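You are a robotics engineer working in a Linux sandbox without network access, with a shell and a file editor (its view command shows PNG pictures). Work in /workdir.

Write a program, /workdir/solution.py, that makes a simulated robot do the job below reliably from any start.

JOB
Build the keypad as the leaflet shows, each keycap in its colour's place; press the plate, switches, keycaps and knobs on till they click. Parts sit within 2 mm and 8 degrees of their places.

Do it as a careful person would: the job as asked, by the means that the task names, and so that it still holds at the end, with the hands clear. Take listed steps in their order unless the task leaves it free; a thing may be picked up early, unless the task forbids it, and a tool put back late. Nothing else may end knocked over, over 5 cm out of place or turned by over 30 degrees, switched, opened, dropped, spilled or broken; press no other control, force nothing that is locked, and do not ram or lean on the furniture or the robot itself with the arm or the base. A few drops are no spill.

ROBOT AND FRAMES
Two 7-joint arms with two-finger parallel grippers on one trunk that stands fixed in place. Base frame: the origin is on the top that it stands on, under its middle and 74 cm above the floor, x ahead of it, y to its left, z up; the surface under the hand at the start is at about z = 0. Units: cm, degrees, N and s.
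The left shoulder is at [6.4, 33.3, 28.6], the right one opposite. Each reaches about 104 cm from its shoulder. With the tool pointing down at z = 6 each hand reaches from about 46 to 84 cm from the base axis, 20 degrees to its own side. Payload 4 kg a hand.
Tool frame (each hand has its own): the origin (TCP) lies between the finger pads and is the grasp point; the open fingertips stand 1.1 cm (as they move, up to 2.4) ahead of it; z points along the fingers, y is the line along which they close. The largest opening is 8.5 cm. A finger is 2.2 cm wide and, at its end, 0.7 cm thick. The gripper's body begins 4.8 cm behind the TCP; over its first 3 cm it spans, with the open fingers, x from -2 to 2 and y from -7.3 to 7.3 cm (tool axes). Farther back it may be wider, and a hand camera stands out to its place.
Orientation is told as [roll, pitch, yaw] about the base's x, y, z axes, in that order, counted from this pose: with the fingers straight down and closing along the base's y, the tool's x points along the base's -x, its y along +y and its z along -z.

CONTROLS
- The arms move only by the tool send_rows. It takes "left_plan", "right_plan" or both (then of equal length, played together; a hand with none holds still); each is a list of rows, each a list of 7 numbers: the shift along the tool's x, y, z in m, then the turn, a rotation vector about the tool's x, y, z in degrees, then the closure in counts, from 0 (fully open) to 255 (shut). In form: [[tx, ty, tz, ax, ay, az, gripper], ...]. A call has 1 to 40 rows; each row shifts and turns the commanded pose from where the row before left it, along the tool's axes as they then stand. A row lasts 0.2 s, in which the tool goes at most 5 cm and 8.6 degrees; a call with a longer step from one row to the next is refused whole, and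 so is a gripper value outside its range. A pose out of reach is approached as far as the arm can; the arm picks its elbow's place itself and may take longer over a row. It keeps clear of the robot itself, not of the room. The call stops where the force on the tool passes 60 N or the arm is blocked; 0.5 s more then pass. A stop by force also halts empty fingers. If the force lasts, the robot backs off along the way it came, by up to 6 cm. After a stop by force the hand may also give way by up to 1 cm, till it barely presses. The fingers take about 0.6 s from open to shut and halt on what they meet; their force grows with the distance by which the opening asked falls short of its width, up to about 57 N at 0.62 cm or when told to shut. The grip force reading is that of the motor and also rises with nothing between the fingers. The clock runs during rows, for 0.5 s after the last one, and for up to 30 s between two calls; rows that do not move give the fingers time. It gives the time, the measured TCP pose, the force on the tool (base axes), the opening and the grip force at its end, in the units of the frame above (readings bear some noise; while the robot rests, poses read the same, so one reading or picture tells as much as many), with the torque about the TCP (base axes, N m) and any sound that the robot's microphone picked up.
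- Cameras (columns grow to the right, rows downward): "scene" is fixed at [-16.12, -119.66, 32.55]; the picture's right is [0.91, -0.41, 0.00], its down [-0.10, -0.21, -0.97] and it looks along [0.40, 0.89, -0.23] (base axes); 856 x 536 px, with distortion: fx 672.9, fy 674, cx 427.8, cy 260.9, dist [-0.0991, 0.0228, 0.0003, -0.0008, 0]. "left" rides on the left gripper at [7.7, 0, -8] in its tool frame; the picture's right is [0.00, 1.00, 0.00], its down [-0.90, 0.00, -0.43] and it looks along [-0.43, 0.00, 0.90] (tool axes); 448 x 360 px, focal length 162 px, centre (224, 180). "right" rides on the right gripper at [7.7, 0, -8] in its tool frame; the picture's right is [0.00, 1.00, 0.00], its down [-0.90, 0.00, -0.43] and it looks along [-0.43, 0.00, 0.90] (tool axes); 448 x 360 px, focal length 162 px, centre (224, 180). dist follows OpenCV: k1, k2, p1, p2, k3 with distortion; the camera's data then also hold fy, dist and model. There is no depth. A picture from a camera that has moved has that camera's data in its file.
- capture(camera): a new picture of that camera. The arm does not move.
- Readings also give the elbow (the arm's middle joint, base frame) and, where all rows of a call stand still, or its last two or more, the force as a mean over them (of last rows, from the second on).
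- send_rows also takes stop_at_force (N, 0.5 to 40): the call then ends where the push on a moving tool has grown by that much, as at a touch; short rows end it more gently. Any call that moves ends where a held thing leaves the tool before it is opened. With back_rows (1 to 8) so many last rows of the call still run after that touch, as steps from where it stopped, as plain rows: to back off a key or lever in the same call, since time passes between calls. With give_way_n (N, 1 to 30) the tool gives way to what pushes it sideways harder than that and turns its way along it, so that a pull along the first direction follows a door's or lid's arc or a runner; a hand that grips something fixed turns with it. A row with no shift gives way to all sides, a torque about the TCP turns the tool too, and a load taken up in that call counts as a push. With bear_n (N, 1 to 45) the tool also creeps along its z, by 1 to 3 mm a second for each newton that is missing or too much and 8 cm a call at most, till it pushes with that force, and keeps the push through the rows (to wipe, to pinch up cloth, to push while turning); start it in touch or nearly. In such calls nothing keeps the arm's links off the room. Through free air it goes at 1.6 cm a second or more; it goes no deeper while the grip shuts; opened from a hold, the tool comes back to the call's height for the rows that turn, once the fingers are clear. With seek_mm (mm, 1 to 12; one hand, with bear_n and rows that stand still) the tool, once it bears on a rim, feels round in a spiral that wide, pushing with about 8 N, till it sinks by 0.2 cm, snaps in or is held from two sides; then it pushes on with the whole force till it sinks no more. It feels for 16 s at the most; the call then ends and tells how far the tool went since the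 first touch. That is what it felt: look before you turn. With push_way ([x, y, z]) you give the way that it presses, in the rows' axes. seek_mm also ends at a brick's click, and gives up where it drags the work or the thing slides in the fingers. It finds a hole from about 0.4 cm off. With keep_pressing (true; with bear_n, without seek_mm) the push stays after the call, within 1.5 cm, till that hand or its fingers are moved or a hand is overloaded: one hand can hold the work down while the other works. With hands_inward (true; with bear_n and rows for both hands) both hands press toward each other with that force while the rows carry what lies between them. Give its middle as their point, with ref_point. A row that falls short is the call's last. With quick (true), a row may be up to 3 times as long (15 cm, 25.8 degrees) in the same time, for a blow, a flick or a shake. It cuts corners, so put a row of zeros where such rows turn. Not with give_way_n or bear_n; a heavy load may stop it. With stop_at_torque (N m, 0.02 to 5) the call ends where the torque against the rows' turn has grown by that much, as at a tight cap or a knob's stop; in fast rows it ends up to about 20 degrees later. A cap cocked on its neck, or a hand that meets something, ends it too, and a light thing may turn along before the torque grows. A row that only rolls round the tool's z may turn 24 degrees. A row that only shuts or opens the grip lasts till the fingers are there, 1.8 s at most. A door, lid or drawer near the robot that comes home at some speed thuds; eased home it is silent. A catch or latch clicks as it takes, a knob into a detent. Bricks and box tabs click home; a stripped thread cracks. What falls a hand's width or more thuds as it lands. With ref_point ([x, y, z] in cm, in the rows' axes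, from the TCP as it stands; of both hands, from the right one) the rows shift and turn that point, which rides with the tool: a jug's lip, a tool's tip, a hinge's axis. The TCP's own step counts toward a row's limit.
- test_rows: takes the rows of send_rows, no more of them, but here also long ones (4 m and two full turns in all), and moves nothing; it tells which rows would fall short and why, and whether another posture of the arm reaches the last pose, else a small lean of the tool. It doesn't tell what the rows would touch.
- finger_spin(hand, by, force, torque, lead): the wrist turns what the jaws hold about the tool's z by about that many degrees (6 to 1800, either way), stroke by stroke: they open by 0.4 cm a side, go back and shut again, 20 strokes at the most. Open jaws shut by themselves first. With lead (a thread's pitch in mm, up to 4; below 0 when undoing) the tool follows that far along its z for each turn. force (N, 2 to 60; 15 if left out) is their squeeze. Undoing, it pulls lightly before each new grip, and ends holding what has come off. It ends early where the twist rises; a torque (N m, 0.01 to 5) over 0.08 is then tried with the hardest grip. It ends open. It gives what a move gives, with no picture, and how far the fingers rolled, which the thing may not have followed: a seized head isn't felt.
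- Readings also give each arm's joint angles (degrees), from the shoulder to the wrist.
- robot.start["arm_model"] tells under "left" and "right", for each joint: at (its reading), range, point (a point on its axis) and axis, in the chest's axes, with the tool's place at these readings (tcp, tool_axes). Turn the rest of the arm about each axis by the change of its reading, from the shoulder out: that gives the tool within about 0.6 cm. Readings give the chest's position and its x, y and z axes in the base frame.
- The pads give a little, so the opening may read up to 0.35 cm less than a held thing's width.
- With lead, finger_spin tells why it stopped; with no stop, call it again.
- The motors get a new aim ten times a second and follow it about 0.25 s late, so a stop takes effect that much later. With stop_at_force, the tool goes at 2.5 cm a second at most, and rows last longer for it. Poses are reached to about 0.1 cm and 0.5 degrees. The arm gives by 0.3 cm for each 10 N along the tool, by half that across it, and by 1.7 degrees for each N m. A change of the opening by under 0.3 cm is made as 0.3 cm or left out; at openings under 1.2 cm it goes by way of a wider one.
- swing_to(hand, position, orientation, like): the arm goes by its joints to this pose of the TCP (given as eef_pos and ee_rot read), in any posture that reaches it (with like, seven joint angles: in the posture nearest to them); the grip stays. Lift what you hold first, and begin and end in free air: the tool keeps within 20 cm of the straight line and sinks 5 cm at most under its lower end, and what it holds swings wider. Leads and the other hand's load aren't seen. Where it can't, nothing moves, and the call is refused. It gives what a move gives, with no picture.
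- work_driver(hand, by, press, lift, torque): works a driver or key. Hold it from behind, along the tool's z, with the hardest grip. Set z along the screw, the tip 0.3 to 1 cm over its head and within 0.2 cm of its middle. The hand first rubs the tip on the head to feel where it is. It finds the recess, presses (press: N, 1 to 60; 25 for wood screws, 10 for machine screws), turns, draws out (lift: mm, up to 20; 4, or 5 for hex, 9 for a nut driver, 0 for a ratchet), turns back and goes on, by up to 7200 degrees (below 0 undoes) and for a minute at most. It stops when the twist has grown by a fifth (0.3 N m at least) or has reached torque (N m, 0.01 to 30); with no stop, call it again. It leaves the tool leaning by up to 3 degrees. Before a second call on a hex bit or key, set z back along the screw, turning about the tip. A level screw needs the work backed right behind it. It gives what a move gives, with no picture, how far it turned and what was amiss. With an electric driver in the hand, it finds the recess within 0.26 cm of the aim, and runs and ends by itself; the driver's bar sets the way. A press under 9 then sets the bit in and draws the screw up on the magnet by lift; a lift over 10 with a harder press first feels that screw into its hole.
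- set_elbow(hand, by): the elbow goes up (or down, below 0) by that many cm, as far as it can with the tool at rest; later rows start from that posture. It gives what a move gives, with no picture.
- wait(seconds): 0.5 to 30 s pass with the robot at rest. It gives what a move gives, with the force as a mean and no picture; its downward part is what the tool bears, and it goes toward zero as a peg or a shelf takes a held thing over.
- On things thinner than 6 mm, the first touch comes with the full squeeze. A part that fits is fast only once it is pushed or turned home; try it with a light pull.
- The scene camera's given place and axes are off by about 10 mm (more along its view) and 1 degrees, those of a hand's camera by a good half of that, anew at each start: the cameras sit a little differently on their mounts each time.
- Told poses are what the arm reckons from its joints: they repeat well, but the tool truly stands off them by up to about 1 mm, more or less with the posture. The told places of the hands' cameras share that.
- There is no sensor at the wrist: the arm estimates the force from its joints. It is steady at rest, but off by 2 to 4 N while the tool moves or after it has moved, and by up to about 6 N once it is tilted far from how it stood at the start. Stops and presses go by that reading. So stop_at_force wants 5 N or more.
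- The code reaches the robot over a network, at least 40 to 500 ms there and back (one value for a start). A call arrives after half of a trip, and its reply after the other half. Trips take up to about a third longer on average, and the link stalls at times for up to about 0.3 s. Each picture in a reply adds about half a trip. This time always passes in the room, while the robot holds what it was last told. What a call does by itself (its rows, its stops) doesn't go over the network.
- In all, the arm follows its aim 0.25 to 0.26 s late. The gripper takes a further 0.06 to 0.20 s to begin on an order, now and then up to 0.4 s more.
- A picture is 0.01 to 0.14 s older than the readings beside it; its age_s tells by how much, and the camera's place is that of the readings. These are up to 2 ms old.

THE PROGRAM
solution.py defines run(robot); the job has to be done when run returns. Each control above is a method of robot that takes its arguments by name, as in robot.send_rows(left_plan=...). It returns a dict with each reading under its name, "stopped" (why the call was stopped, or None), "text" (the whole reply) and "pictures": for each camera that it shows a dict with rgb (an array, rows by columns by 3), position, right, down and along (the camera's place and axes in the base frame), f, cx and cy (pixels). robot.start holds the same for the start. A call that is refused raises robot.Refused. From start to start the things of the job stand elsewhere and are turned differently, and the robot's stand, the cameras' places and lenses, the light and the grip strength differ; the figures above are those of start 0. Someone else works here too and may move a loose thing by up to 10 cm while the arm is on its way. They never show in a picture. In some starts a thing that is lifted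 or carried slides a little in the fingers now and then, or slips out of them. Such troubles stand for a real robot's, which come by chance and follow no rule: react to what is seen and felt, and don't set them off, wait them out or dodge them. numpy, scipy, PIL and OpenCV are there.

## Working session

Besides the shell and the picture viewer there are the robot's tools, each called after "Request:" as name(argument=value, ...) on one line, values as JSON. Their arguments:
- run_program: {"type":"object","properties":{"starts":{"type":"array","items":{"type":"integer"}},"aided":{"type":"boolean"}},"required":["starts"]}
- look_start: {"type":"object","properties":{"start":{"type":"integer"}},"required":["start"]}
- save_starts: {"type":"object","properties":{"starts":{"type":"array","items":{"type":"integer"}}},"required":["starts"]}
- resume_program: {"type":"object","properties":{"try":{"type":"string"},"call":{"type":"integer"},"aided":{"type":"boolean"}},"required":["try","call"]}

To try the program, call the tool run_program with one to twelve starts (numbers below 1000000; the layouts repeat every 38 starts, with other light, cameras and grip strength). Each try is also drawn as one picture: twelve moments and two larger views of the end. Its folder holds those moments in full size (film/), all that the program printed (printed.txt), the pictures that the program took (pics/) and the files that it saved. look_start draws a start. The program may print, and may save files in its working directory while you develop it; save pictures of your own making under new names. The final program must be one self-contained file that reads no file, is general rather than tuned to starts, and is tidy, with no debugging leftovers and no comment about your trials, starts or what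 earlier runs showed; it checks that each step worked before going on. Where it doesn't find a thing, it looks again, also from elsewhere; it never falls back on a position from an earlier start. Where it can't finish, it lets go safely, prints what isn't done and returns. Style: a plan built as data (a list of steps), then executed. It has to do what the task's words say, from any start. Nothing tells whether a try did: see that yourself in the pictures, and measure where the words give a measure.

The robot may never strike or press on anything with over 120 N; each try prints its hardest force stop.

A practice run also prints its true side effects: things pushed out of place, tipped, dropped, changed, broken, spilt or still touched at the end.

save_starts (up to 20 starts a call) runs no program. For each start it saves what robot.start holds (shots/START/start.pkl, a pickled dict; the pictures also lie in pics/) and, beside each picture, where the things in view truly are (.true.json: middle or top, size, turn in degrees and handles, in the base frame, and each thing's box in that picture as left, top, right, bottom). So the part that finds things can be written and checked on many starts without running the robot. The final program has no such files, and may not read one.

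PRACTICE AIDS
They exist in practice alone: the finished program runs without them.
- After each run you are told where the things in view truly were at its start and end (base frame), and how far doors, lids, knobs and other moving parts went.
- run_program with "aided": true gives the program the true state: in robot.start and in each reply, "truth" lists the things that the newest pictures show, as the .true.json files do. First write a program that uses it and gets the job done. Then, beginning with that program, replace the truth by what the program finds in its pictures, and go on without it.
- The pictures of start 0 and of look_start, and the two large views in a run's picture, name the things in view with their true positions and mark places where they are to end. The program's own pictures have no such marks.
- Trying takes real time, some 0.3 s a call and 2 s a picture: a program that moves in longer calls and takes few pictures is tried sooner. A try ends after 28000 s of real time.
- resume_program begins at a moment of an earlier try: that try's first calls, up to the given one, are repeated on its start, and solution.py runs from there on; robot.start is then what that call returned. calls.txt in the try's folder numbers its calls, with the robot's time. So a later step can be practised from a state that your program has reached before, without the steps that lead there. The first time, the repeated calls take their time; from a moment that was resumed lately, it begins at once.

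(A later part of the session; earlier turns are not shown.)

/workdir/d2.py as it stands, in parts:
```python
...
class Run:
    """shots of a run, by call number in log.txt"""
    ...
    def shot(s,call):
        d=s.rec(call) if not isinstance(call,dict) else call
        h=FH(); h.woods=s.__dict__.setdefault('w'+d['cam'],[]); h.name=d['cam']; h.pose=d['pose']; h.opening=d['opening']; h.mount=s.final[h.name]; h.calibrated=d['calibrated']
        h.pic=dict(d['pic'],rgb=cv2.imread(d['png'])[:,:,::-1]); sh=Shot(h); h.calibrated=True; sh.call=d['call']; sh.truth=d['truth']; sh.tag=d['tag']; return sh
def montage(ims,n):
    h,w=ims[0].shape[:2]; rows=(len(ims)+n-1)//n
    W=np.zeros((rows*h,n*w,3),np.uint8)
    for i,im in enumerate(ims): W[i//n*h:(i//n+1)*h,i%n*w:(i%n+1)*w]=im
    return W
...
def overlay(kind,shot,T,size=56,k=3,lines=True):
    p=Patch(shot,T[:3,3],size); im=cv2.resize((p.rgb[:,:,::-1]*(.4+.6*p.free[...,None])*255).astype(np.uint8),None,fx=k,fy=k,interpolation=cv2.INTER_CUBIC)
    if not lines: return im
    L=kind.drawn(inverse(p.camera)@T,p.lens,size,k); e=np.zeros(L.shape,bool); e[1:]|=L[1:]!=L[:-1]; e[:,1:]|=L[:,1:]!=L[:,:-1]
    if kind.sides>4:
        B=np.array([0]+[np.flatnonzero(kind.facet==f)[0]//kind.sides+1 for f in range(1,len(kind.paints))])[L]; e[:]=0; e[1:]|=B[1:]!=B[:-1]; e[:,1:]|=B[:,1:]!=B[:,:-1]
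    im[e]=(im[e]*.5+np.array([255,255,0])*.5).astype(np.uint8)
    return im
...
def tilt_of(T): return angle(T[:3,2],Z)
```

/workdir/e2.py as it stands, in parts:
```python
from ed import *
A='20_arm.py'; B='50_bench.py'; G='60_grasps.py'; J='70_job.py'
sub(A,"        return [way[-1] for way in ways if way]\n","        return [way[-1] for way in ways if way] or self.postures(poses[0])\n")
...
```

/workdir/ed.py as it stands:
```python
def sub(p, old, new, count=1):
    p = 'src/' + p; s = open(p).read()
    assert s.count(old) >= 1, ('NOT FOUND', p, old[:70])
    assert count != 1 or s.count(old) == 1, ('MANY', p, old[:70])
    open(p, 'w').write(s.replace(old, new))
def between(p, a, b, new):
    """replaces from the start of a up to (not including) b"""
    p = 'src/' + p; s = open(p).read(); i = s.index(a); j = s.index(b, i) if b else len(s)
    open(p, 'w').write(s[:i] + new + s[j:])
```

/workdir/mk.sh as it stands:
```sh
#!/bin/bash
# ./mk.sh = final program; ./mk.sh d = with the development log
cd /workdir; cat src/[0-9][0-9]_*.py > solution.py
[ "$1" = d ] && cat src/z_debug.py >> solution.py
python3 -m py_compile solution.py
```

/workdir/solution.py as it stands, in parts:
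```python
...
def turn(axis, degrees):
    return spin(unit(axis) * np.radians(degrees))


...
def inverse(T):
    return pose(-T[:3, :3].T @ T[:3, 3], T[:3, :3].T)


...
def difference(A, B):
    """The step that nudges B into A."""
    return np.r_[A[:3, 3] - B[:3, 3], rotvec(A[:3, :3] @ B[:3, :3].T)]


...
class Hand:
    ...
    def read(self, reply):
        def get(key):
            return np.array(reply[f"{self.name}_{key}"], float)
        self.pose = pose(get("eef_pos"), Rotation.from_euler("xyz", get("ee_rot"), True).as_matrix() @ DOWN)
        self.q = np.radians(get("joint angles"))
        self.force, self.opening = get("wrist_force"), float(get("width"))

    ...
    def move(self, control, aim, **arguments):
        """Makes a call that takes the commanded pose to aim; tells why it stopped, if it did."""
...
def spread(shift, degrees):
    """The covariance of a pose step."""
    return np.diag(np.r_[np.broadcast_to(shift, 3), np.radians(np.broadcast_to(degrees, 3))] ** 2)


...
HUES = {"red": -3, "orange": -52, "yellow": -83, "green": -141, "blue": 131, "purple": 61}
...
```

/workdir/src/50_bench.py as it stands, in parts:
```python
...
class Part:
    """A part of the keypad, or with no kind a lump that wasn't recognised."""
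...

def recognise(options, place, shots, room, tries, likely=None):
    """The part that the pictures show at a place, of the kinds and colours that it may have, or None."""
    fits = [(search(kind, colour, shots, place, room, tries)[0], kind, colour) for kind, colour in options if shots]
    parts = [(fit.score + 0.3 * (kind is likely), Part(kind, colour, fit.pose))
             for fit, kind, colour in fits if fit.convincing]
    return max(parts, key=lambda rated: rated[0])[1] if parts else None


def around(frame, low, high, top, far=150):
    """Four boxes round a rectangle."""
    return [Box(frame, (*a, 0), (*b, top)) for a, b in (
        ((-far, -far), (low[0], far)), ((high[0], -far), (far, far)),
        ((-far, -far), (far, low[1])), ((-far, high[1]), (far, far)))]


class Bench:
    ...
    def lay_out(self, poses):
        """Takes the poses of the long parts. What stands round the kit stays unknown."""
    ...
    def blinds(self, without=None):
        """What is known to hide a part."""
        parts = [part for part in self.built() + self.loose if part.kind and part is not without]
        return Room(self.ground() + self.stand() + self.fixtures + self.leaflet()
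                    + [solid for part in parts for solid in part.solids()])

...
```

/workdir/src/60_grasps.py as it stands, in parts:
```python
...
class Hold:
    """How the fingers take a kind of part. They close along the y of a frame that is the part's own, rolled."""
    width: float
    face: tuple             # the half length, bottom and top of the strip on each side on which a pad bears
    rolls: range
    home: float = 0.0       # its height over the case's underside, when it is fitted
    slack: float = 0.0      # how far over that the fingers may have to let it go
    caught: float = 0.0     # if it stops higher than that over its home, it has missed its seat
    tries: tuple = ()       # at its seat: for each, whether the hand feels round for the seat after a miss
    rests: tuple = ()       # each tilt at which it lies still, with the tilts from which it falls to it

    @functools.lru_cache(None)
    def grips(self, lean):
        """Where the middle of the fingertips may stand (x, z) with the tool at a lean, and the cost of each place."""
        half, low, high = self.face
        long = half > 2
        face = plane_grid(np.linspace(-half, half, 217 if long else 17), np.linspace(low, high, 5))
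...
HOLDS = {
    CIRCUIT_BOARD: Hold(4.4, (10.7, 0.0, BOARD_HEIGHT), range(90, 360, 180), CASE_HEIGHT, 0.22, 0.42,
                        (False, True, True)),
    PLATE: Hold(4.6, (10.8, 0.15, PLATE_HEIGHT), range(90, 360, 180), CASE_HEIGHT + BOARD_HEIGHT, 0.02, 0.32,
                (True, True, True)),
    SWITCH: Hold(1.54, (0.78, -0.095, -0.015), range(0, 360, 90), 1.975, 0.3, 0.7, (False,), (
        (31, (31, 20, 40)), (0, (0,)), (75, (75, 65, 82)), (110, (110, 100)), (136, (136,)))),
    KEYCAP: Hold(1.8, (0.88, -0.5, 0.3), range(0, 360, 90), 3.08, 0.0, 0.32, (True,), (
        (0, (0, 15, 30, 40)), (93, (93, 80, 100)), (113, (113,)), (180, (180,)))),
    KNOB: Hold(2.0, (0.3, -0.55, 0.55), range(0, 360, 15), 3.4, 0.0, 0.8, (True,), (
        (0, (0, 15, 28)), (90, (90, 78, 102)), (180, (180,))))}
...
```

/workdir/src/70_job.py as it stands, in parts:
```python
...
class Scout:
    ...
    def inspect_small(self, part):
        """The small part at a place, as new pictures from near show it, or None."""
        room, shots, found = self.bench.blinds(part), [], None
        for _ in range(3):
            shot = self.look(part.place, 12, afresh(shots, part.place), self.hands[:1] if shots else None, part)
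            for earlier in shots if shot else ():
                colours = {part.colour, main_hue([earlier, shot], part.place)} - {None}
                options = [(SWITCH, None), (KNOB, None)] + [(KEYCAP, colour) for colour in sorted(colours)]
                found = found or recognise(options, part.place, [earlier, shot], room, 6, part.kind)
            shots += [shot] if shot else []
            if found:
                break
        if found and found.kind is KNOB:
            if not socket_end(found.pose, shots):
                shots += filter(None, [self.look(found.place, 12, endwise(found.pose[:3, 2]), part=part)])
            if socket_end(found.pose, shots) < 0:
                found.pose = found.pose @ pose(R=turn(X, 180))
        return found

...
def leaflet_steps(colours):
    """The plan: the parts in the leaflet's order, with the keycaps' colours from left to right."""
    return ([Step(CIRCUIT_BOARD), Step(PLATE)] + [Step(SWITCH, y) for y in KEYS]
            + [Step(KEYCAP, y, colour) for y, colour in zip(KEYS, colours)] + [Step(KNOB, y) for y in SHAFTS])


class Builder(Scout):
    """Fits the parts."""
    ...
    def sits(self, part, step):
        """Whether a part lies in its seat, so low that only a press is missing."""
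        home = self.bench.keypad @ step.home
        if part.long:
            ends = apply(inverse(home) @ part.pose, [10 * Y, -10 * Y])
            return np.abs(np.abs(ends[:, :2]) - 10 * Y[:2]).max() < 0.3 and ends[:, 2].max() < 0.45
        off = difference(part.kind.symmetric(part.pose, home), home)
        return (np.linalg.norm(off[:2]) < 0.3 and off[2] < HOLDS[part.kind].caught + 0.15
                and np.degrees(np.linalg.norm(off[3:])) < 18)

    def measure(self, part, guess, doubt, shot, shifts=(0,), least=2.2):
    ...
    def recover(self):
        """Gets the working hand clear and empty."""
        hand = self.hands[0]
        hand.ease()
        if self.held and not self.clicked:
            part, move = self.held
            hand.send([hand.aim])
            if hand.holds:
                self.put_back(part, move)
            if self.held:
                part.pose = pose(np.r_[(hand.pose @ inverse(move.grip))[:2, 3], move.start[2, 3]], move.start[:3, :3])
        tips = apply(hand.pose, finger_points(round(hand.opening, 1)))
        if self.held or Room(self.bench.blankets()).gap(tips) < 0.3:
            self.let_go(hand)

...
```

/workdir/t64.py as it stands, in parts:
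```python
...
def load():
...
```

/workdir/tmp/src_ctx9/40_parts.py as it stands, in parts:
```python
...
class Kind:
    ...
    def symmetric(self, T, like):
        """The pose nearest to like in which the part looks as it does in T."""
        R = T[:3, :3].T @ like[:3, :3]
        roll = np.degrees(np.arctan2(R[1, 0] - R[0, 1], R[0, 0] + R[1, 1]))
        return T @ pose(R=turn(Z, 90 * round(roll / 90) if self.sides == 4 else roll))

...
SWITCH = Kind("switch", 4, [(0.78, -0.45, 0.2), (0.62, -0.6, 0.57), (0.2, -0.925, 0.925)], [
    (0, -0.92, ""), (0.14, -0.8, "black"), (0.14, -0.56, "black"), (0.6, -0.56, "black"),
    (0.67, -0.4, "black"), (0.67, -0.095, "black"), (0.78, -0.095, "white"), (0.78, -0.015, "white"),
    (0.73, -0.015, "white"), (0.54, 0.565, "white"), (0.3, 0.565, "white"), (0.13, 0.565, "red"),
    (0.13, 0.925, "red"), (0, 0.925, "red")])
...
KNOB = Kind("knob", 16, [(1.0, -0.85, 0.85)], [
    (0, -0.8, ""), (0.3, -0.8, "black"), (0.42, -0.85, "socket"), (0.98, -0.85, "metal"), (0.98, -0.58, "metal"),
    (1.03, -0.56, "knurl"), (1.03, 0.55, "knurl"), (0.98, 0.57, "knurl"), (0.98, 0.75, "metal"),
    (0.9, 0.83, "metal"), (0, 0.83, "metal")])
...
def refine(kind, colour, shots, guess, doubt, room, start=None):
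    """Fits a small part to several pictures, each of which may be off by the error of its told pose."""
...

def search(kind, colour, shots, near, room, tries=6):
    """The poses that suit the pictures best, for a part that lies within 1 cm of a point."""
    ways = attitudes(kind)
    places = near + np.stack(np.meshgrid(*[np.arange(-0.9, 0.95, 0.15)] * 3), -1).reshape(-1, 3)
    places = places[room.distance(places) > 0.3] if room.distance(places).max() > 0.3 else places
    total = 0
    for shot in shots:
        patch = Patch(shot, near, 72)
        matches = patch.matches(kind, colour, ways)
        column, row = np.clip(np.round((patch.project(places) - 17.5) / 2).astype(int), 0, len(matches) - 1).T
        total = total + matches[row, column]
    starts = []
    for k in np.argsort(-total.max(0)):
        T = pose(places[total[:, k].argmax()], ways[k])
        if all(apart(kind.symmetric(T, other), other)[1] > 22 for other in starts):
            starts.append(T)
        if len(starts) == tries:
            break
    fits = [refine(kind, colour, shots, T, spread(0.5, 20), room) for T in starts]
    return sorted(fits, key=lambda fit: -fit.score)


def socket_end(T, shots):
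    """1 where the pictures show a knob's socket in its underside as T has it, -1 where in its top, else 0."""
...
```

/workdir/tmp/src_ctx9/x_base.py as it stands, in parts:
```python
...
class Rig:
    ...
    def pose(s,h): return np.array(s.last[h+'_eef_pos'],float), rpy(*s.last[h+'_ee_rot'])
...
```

```bash
cd /workdir; for f in runs/0[23][1389]_start*/log.txt; do awk -v f=${f:5:12} '/=======/{s=$5" "$6} /let_go/{lg=NR} /measure =|TROUBLE in measure/{ if (NR-lg<=2 && (s ~ /knob/ || s ~ /keycap/)) print f,s,$0}' $f; done | sed 's/  */ /g; s/\[ /[/g; s/TRUE //; s/| moved[^|]*//' | awk '{k=($2=="knob")?"K":"C"; n[k]++; if (k=="K" && n[k]<=22) print} END{print n["K"],n["C"]}' | cut -c1-150
cat > t77.py <<'EOF'
from d2 import *
r=Run('038_start105'); ims=[]
for d in r.S:
    if 712<=d['call']<=735:
        s=r.shot(d); t=min([t for t in s.truth if t['name']=='encoder knob'],key=lambda t:abs(t['centre'][1]+34.8)); print(d['call'],t['centre'])
        ims.append(overlay(KNOB,s,pose(np.array(t['centre'])+[0.03,-.05,0]),64,3))
cv2.imwrite('tmp/m.png',montage(ims,6))
EOF
./py t77.py
```

```text
021_start1/l knob at 759 1459.8 measure = [21.68 -34.82 4.44] t2 y119 err [-0.02 0.08 0.03] t0 y-55.0 | gains [3.2 3.7] 
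021_start1/l knob at 816 1590.6 measure = [21.79 -51.24 4.42] t3 y98 err [0.09 0.06 0.01] t0 y82.0 | gains [2.9 3.8] 
021_start23/ knob at 625 1268.9 measure = [21.72 -34.84 4.41] t10 y124 err [0.02 0.06 0. ] t0 y-98.0 | gains [2.5 3.9] 
021_start23/ knob at 659 1347.2 measure = [21.69 -51.32 4.4 ] t4 y86 err [-0.01 -0.02 -0.01] t0 y-16.0 | gains [2.7 3.8] 
021_start4/l knob at 679 1319.9 measure = [21.77 -34.79 4.45] t2 y115 err [-0.03 0.01 0.04] t0 y-159.0 | gains [3.2 3.7] 
021_start4/l knob at 714 1395.0 measure = [21.79 -51.15 4.4 ] t7 y100 err [-0.01 0.05 -0.01] t0 y-172.0 | gains [2.6 3.9] 
021_start6/l knob at 680 1431.6 measure = [21.6 -34.76 4.42] t9 y114 err [-0.1 0.14 0.01] t0 y-159.0 | gains [3. 3.8] 
021_start6/l knob at 723 1523.5 measure = [21.7 -51.21 4.38] t2 y95 err [-0. 0.09 -0.03] t0 y-95.0 | gains [1.9 3.8] 
021_start7/l knob at 634 1182.3 measure = [21.77 -34.82 4.42] t2 y115 err [0.07 -0.02 0.01] t0 y31.0 | gains [3.3 3.7] 
021_start7/l knob at 667 1253.1 measure = [21.79 -51.23 4.4 ] t3 y94 err [0.09 -0.03 -0.01] t0 y96.0 | gains [2.9 3.8] 
023_start16/ knob at 1016 2386.6 measure = [21.65 -34.86 4.42] t4 y119 err [0.05 0.04 0.01] t0 y43.0 | gains [2.3 3.6] 
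023_start16/ knob at 1076 2527.2 measure = [21.66 -51.33 4.44] t7 y86 err [-0.04 -0.03 0.03] t0 y-165.0 | gains [2.4 3.7] 
023_start5/l knob at 807 1730.7 measure = [21.68 -34.92 4.43] t1 y116 err [-0.02 -0.02 0.02] t0 y27.0 | gains [2.7 3.8] 
023_start5/l knob at 841 1811.6 measure = [21.71 -51.41 4.45] t2 y92 err [0.01 -0.11 0.04] t0 y-86.0 | gains [2.2 3.8] 
023_start6/l knob at 737 1641.8 measure = [21.6 -34.76 4.42] t11 y117 err [-0.1 0.14 0.01] t0 y-166.0 | gains [2.9 3.9] 
023_start6/l knob at 783 1743.0 measure = [21.73 -51.23 4.44] t1 y92 err [0.03 0.07 0.03] t0 y76.0 | gains [2.6 3.8] 
028_start11/ knob at 732 1518.5 measure = [21.71 -34.68 4.42] t8 y115 err [-0.09 0.02 0.01] t0 y60.0 | gains [3.1 3.9] 
028_start11/ knob at 760 1562.1 measure = [21.86 -51.09 4.4 ] t5 y89 err [0.06 0.11 -0.01] t0 y-61.0 | gains [3.5 3.9] 
028_start14/ knob at 629 1312.2 measure = [21.74 -34.92 4.42] t2 y120 err [-0.06 -0.02 0.01] t0 y-167.0 | gains [2.8 3.6] 
028_start14/ knob at 662 1393.4 measure = [21.67 -51.45 4.4 ] t7 y91 err [-0.03 -0.15 -0.01] t0 y7.0 | gains [2.3 3.7] 
028_start19/ knob at 959 2116.5 measure = [21.64 -34.92 4.43] t8 y120 err [-0.06 -0.02 0.02] t0 y19.0 | gains [3.4 3.8] 
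028_start19/ knob at 995 2199.7 measure = [21.68 -51.31 4.41] t5 y92 err [-0.12 -0.01 -0. ] t0 y-44.0 | gains [2.2 3.8] 
69 161
712 [21.7, -34.8, 4.5]
717 [21.7, -34.8, 4.5]
719 [21.7, -34.8, 4.5]
726 [21.7, -34.8, 4.5]
733 [21.7, -34.8, 4.5]
735 [21.7, -34.8, 4.5]
```

View /workdir/tmp/m.png

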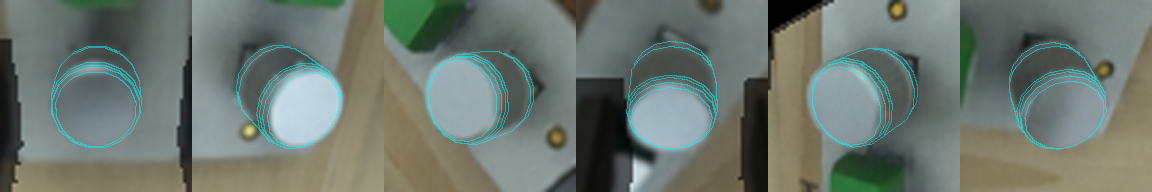

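```bash
cd /workdir; cat > tmp/e.py <<'EOF'
from ed import *
sub('40_parts.py','''def search(kind, colour, shots, near, room, tries=6):
    """The poses that suit the pictures best, for a part that lies within 1 cm of a point."""
''','''def search(kind, colour, shots, near, room, tries, guesses):
    """The fit that suits the pictures best, for a part that lies within 1 cm of a point or as in one of guesses."""
''')
sub('40_parts.py','''    fits = [refine(kind, colour, shots, T, spread(0.5, 20), room) for T in starts]
    return sorted(fits, key=lambda fit: -fit.score)
''','''    return max((refine(kind, colour, shots, T, spread(0.5, 20), room) for T in starts + guesses),
               key=lambda fit: fit.score)
''')
between('50_bench.py','def recognise(','def around(','''def recognise(options, place, shots, room, tries, known=None):
    """The part that the pictures show at a place, of the kinds and colours that it may have, or None."""
    parts = []
    for kind, colour in options if shots else ():
        guesses = [known.pose] if known and known.kind is kind else []
        fit = search(kind, colour, shots, place, room, tries, guesses)
        if fit.convincing:
            parts.append((fit.score + 0.3 * len(guesses), Part(kind, colour, fit.pose)))
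    return max(parts, key=lambda rated: rated[0])[1] if parts else None


''')
sub('70_job.py','[earlier, shot], room, 6, part.kind)','[earlier, shot], room, 6, part)')
sub('70_job.py','''        off = difference(part.kind.symmetric(part.pose, home), home)
        return (np.linalg.norm(off[:2]) < 0.3 and off[2] < HOLDS[part.kind].caught + 0.15
                and np.degrees(np.linalg.norm(off[3:])) < 18)
''','''        hold, top = HOLDS[part.kind], pose(Z * part.kind.high * (part.kind is KNOB))      # its side is a mirror
        off = difference(part.kind.symmetric(part.pose, home) @ top, home @ top)
        return (np.linalg.norm(off[:2]) < 0.3 and -0.5 < off[2] < hold.caught + 0.15
                and np.degrees(np.linalg.norm(off[3:])) < hold.crooked)
''')
sub('70_job.py','''                part.pose = pose(np.r_[(hand.pose @ inverse(move.grip))[:2, 3], move.start[2, 3]], move.start[:3, :3])
''','''                lost = (hand.pose @ inverse(move.grip))[:2, 3]
                arrived = np.linalg.norm(lost - move.goal[:2, 3]) < 1
                part.pose = move.goal if arrived else pose(np.r_[lost, move.start[2, 3]], move.start[:3, :3])
''')
sub('60_grasps.py','''    tries: tuple = ()       # at its seat''','''    crooked: float = 0.0    # and so it has if it looks turned by more than that
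    tries: tuple = ()       # at its seat''')
sub('60_grasps.py','''CASE_HEIGHT, 0.22, 0.42,
                        (False, True, True)),''','''CASE_HEIGHT, 0.22, 0.42,
                        tries=(False, True, True)),''')
sub('60_grasps.py','''0.02, 0.32,
                (True, True, True)),''','''0.02, 0.32,
                tries=(True, True, True)),''')
sub('60_grasps.py','1.975, 0.3, 0.7, (False,)','1.975, 0.3, 0.7, 14, (False,)')
sub('60_grasps.py','3.08, 0.0, 0.32, (True,)','3.08, 0.0, 0.32, 18, (True,)')
sub('60_grasps.py','3.4, 0.0, 0.8, (True,)','3.4, 0.0, 0.8, 35, (True,)')
EOF
./py -c "exec(open('tmp/e.py').read())"; ./mk.sh; grep -n "def recognise" -A12 solution.py | head -16; cat > t78.py <<'EOF'
from t47 import *
r=Run('038_start105'); st=pickle.load(open('shots/0/start.pkl','rb'))
class R: start=st
sc=Builder(R); b=sc.bench
b.lay_out({'case':pose((21.7,-43.07,1)),'circuit board':pose((31.3,-30.4,2.2)),'plate':pose((31.3,-55.6,2.2))}); b.loose=[]; b.feet=[pose((35.4,-43,0))]
S=leaflet_steps(list(HUES)); b.fitted+=[Part(s.kind,s.colour,s.home) for s in S[:14]]; step=S[14]
for G in (pose((21.75,-35.23,4.31),turn(X,-23)),pose((21.7,-34.87,4.4))):
  p=Part(KNOB,None,G); print('sits',sc.sits(p,step))
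  for a,c in((717,719),(733,735),(745,747),(712,726)):
    shots=[r.shot(a),r.shot(c)]; room=b.blinds(p)
    f=recognise([(SWITCH,None),(KNOB,None)],p.place,shots,room,6,p); g=refine(KNOB,None,shots,G,spread(.5,20),room); h=search(KNOB,None,shots,p.place,room,6,[])
    print(a,f and (f.kind.name,f.place,round(f.tilt),sc.sits(f,step),socket_end(f.pose,shots)),'guess',g.pose[:3,3],round(tilt_of(g.pose)),g.gains.ravel(),'search %.2f'%h.score)
EOF
./py t78.py
```

```text
1444:def recognise(options, place, shots, room, tries, known=None):
1445-    """The part that the pictures show at a place, of the kinds and colours that it may have, or None."""
1446-    parts = []
1447-    for kind, colour in options if shots else ():
1448-        guesses = [known.pose] if known and known.kind is kind else []
1449-        fit = search(kind, colour, shots, place, room, tries, guesses)
1450-        if fit.convincing:
1451-            parts.append((fit.score + 0.3 * len(guesses), Part(kind, colour, fit.pose)))
1452-    return max(parts, key=lambda rated: rated[0])[1] if parts else None
1453-
1454-
1455-def around(frame, low, high, top, far=150):
1456-    """Four boxes round a rectangle."""
sits True
717 ('knob', array([ 21.71, -34.92,   4.53]), 2, np.True_, 1) guess [ 21.71 -34.92   4.53] 2 [4.68 4.07 4.99 4.17] search 5.53
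733 ('knob', array([ 21.55, -35.25,   4.42]), 29, np.True_, 1) guess [ 21.55 -35.25   4.42] 29 [2.7  3.91 1.39 3.91] search 5.22
745 ('knob', array([ 21.71, -34.86,   4.48]), 6, np.True_, 1) guess [ 21.71 -34.86   4.48] 6 [2.16 3.95 4.51 4.14] search 5.92
712 ('knob', array([ 21.6 , -34.57,   5.01]), 5, np.False_, 1) guess [ 21.82 -35.55   4.35] 36 [2.3  3.97 3.62 3.54] search 6.92
sits True
717 ('knob', array([ 21.7 , -34.91,   4.57]), 1, np.True_, 1) guess [ 21.7  -34.91   4.57] 1 [6.37 4.09 5.15 4.1 ] search 5.74
733 ('knob', array([ 21.53, -34.92,   4.39]), 1, np.True_, 1) guess [ 21.53 -34.92   4.39] 1 [4.27 3.95 2.13 3.94] search 5.21
745 ('knob', array([ 21.69, -34.87,   4.46]), 1, np.True_, 1) guess [ 21.69 -34.87   4.46] 1 [1.68 3.98 5.44 4.02] search 6.37
712 ('knob', array([ 21.77, -34.98,   4.51]), 4, np.True_, 1) guess [ 21.77 -34.98   4.51] 4 [1.54 4.01 6.18 3.97] search 7.21
```

```bash
cd /workdir; awk '$1>351 && $1<392' runs/038_start104/log.txt | grep -E "take |dislodge =|short" | cut -c1-200; sed -n 40,80p t25.py | cut -c1-200; time timeout 550 ./py t25.py q 20 28 27 13 2>&1 | cut -c1-200 | tail -12
```

```text
 358  825.5    take right open 2.1 [ 14.31 -35.1    2.66] y155 l43 s0 -> [ 30.47 -29.39   3.86] y90 l-25 s0 release 100 rest 110
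 367  859.5    take = opening 1.55 
 379  880.5    take right open 2.6 [ 30.52 -29.03   3.27] y-90 l61 s0 -> [ 28.96 -17.72   3.66] y90 l-5 s-0 release 40 rest 31
 388  906.2    take = opening 1.55 
    for kind,y in steps:
        KK[0]=kind
        local=pose((0,y,HOLDS[kind].home)); C=[p for p in b.loose if p.kind is kind]
        if kind is KEYCAP and C: C=[C[rng.integers(len(C))]]
        if C:
            t=time.time(); PL=[Planner(b,hands,p,b.keypad@local) for p in sorted(C,key=lambda p:p.tilt)]
            pl=next((pl for pl in PL if pl.first_move(pl.part.pose,0)),None) or next((pl for pl in PL if pl.first_move(pl.part.pose)),None)
            if pl is None:
                for q in PL:
                    t1=time.time(); sh=q.shove(); o.append('  shove %s %.0fs'%(sh and (sh[0].name,sh[1][:3,3].round(1),sh[1][:3,2].round(2),sh[2].round(1)),time.time()-t1))
                    if sh: q.part.pose=shifted(q.part.pose,.9*sh[2]); q=Planner(b,hands,q.part,b.keypad@local); pl=q if q.first_move(q.part.pose) else None; break
            if pl is None: o.append('  FAIL %s %s'%(kind.name,[(p.place.round(1).tolist(),round(p.tilt)) for p in C])); p=C[0]
            else:
                p=pl.part; line='  %s %s tilt %d y%.0f: '%(kind.name[:6],p.place[:2].round(1),p.tilt,y); n=0
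                while 1:
                    m=Planner(b,hands,p,b.keypad@local).first_move(p.pose)
                    if m is None or n>4: line+='LOST'; break
                    line+=desc(m)+' | '
                    if m.rest is None: break
                    p.pose=m.rest; n+=1
                ntr+=n
                if V or n>1 or 'LOST' in line or '*' in line or time.time()-t>15: o.append(line+'%.0fs'%(time.time()-t))
            b.loose.remove(p)
        b.fitted.append(Part(kind,None,local))
    return '\n'.join(['%d: transfers %d, %.0fs'%(st,ntr,time.time()-t0)]+o)
V=sys.argv[1]=='v'
if __name__=='__main__':
    for r in Pool(2).imap(job,[int(a) for a in sys.argv[2:]] or range(38)): print(r,flush=True)
  switch [ 12.4 -29.8] tilt 107 y-1: r o2.6 [y54 l-38 s0]->[y90 l-9 s0] at [ 28. -19.] rel 136 rest 136 drop -0.0 | r o2.6 [y90 l61 s0]->[y90 l-35 s0] at [ 28. -19.] rel 39 rest 30 drop 0.0 | l o2.6 [
  keycap [ 38.2 -67. ] tilt 180 y5: r o2.9 [y-117 l-20 s0]->[y90 l59 s0] at [ 30. -56.] rel 100 rest 93 drop 0.0 | r o2.9 [y90 l-3 s0]->[y90 l50 s0] at [ 30. -56.] rel 39 rest 0 drop 0.0 | r o2.9 [y89
28: transfers 2, 73s
  switch [ 14.8 -18.3] tilt 0 y-3: l o2.1 [y-46 l14 s0]->[y89 l14 s0] at [ 28. -19.] rel 0 rest 0 drop -0.0 | r o2.6 [y180 l14 s0]->[y89 l14 s0] | 17s
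  switch [ 12.9 -34.5] tilt 30 y-5: r* o3.0 [y0 l-39 s0]->[y90 l-39 s0] at [ 30. -30.] rel 30 rest 30 drop 0.1 | r o2.6 [y-25 l-5 s0]->[y89 l25 s0] | 26s
27: transfers 2, 58s
  keycap [ 15.7 -78.1] tilt 0 y1: r* o3.5 [y-59 l0 s0]->[y90 l0 s0] at [ 24. -72.] rel 0 rest 0 drop 0.1 | r o2.9 [y-128 l25 s0]->[y89 l25 s0] | 25s
13: transfers 6, 91s
  switch [ 14.6 -28. ] tilt 118 y-5: r o2.6 [y136 l46 s0]->[y90 l28 s0] at [ 30. -30.] rel 136 rest 136 drop 0.0 | r o2.6 [y-90 l61 s0]->[y90 l-35 s0] at [ 30. -30.] rel 39 rest 30 drop 0.0 | r o2.6 [
  keycap [ 37.4 -69.2] tilt 180 y5: r o2.9 [y174 l-20 s0]->[y90 l59 s0] at [ 30. -56.] rel 100 rest 93 drop 0.0 | r o2.9 [y90 l-3 s0]->[y90 l50 s0] at [ 30. -56.] rel 39 rest 0 drop 0.0 | r o2.9 [y89 
  keycap [ 32.  -76.3] tilt 0 y-1: r* o3.5 [y90 l0 s0]->[y90 l0 s0] at [ 26. -72.] rel 0 rest 0 drop 0.1 | r o2.9 [y136 l20 s0]->[y89 l20 s0] | 20s
  knob [28.7 -8.8] tilt 90 y-8: r o3.0 [y-86 l-14 s0]->[y-90 l60 s0] at [ 30. -30.] rel 14 rest 0 drop 0.0 | r o3.0 [y-90 l20 s0]->[y89 l20 s0] | 18s
real	2m44.979s
user	4m45.987s
sys	0m0.874s
```

```bash
cd /workdir; ./mk.sh d
```

```text
(no output)
```

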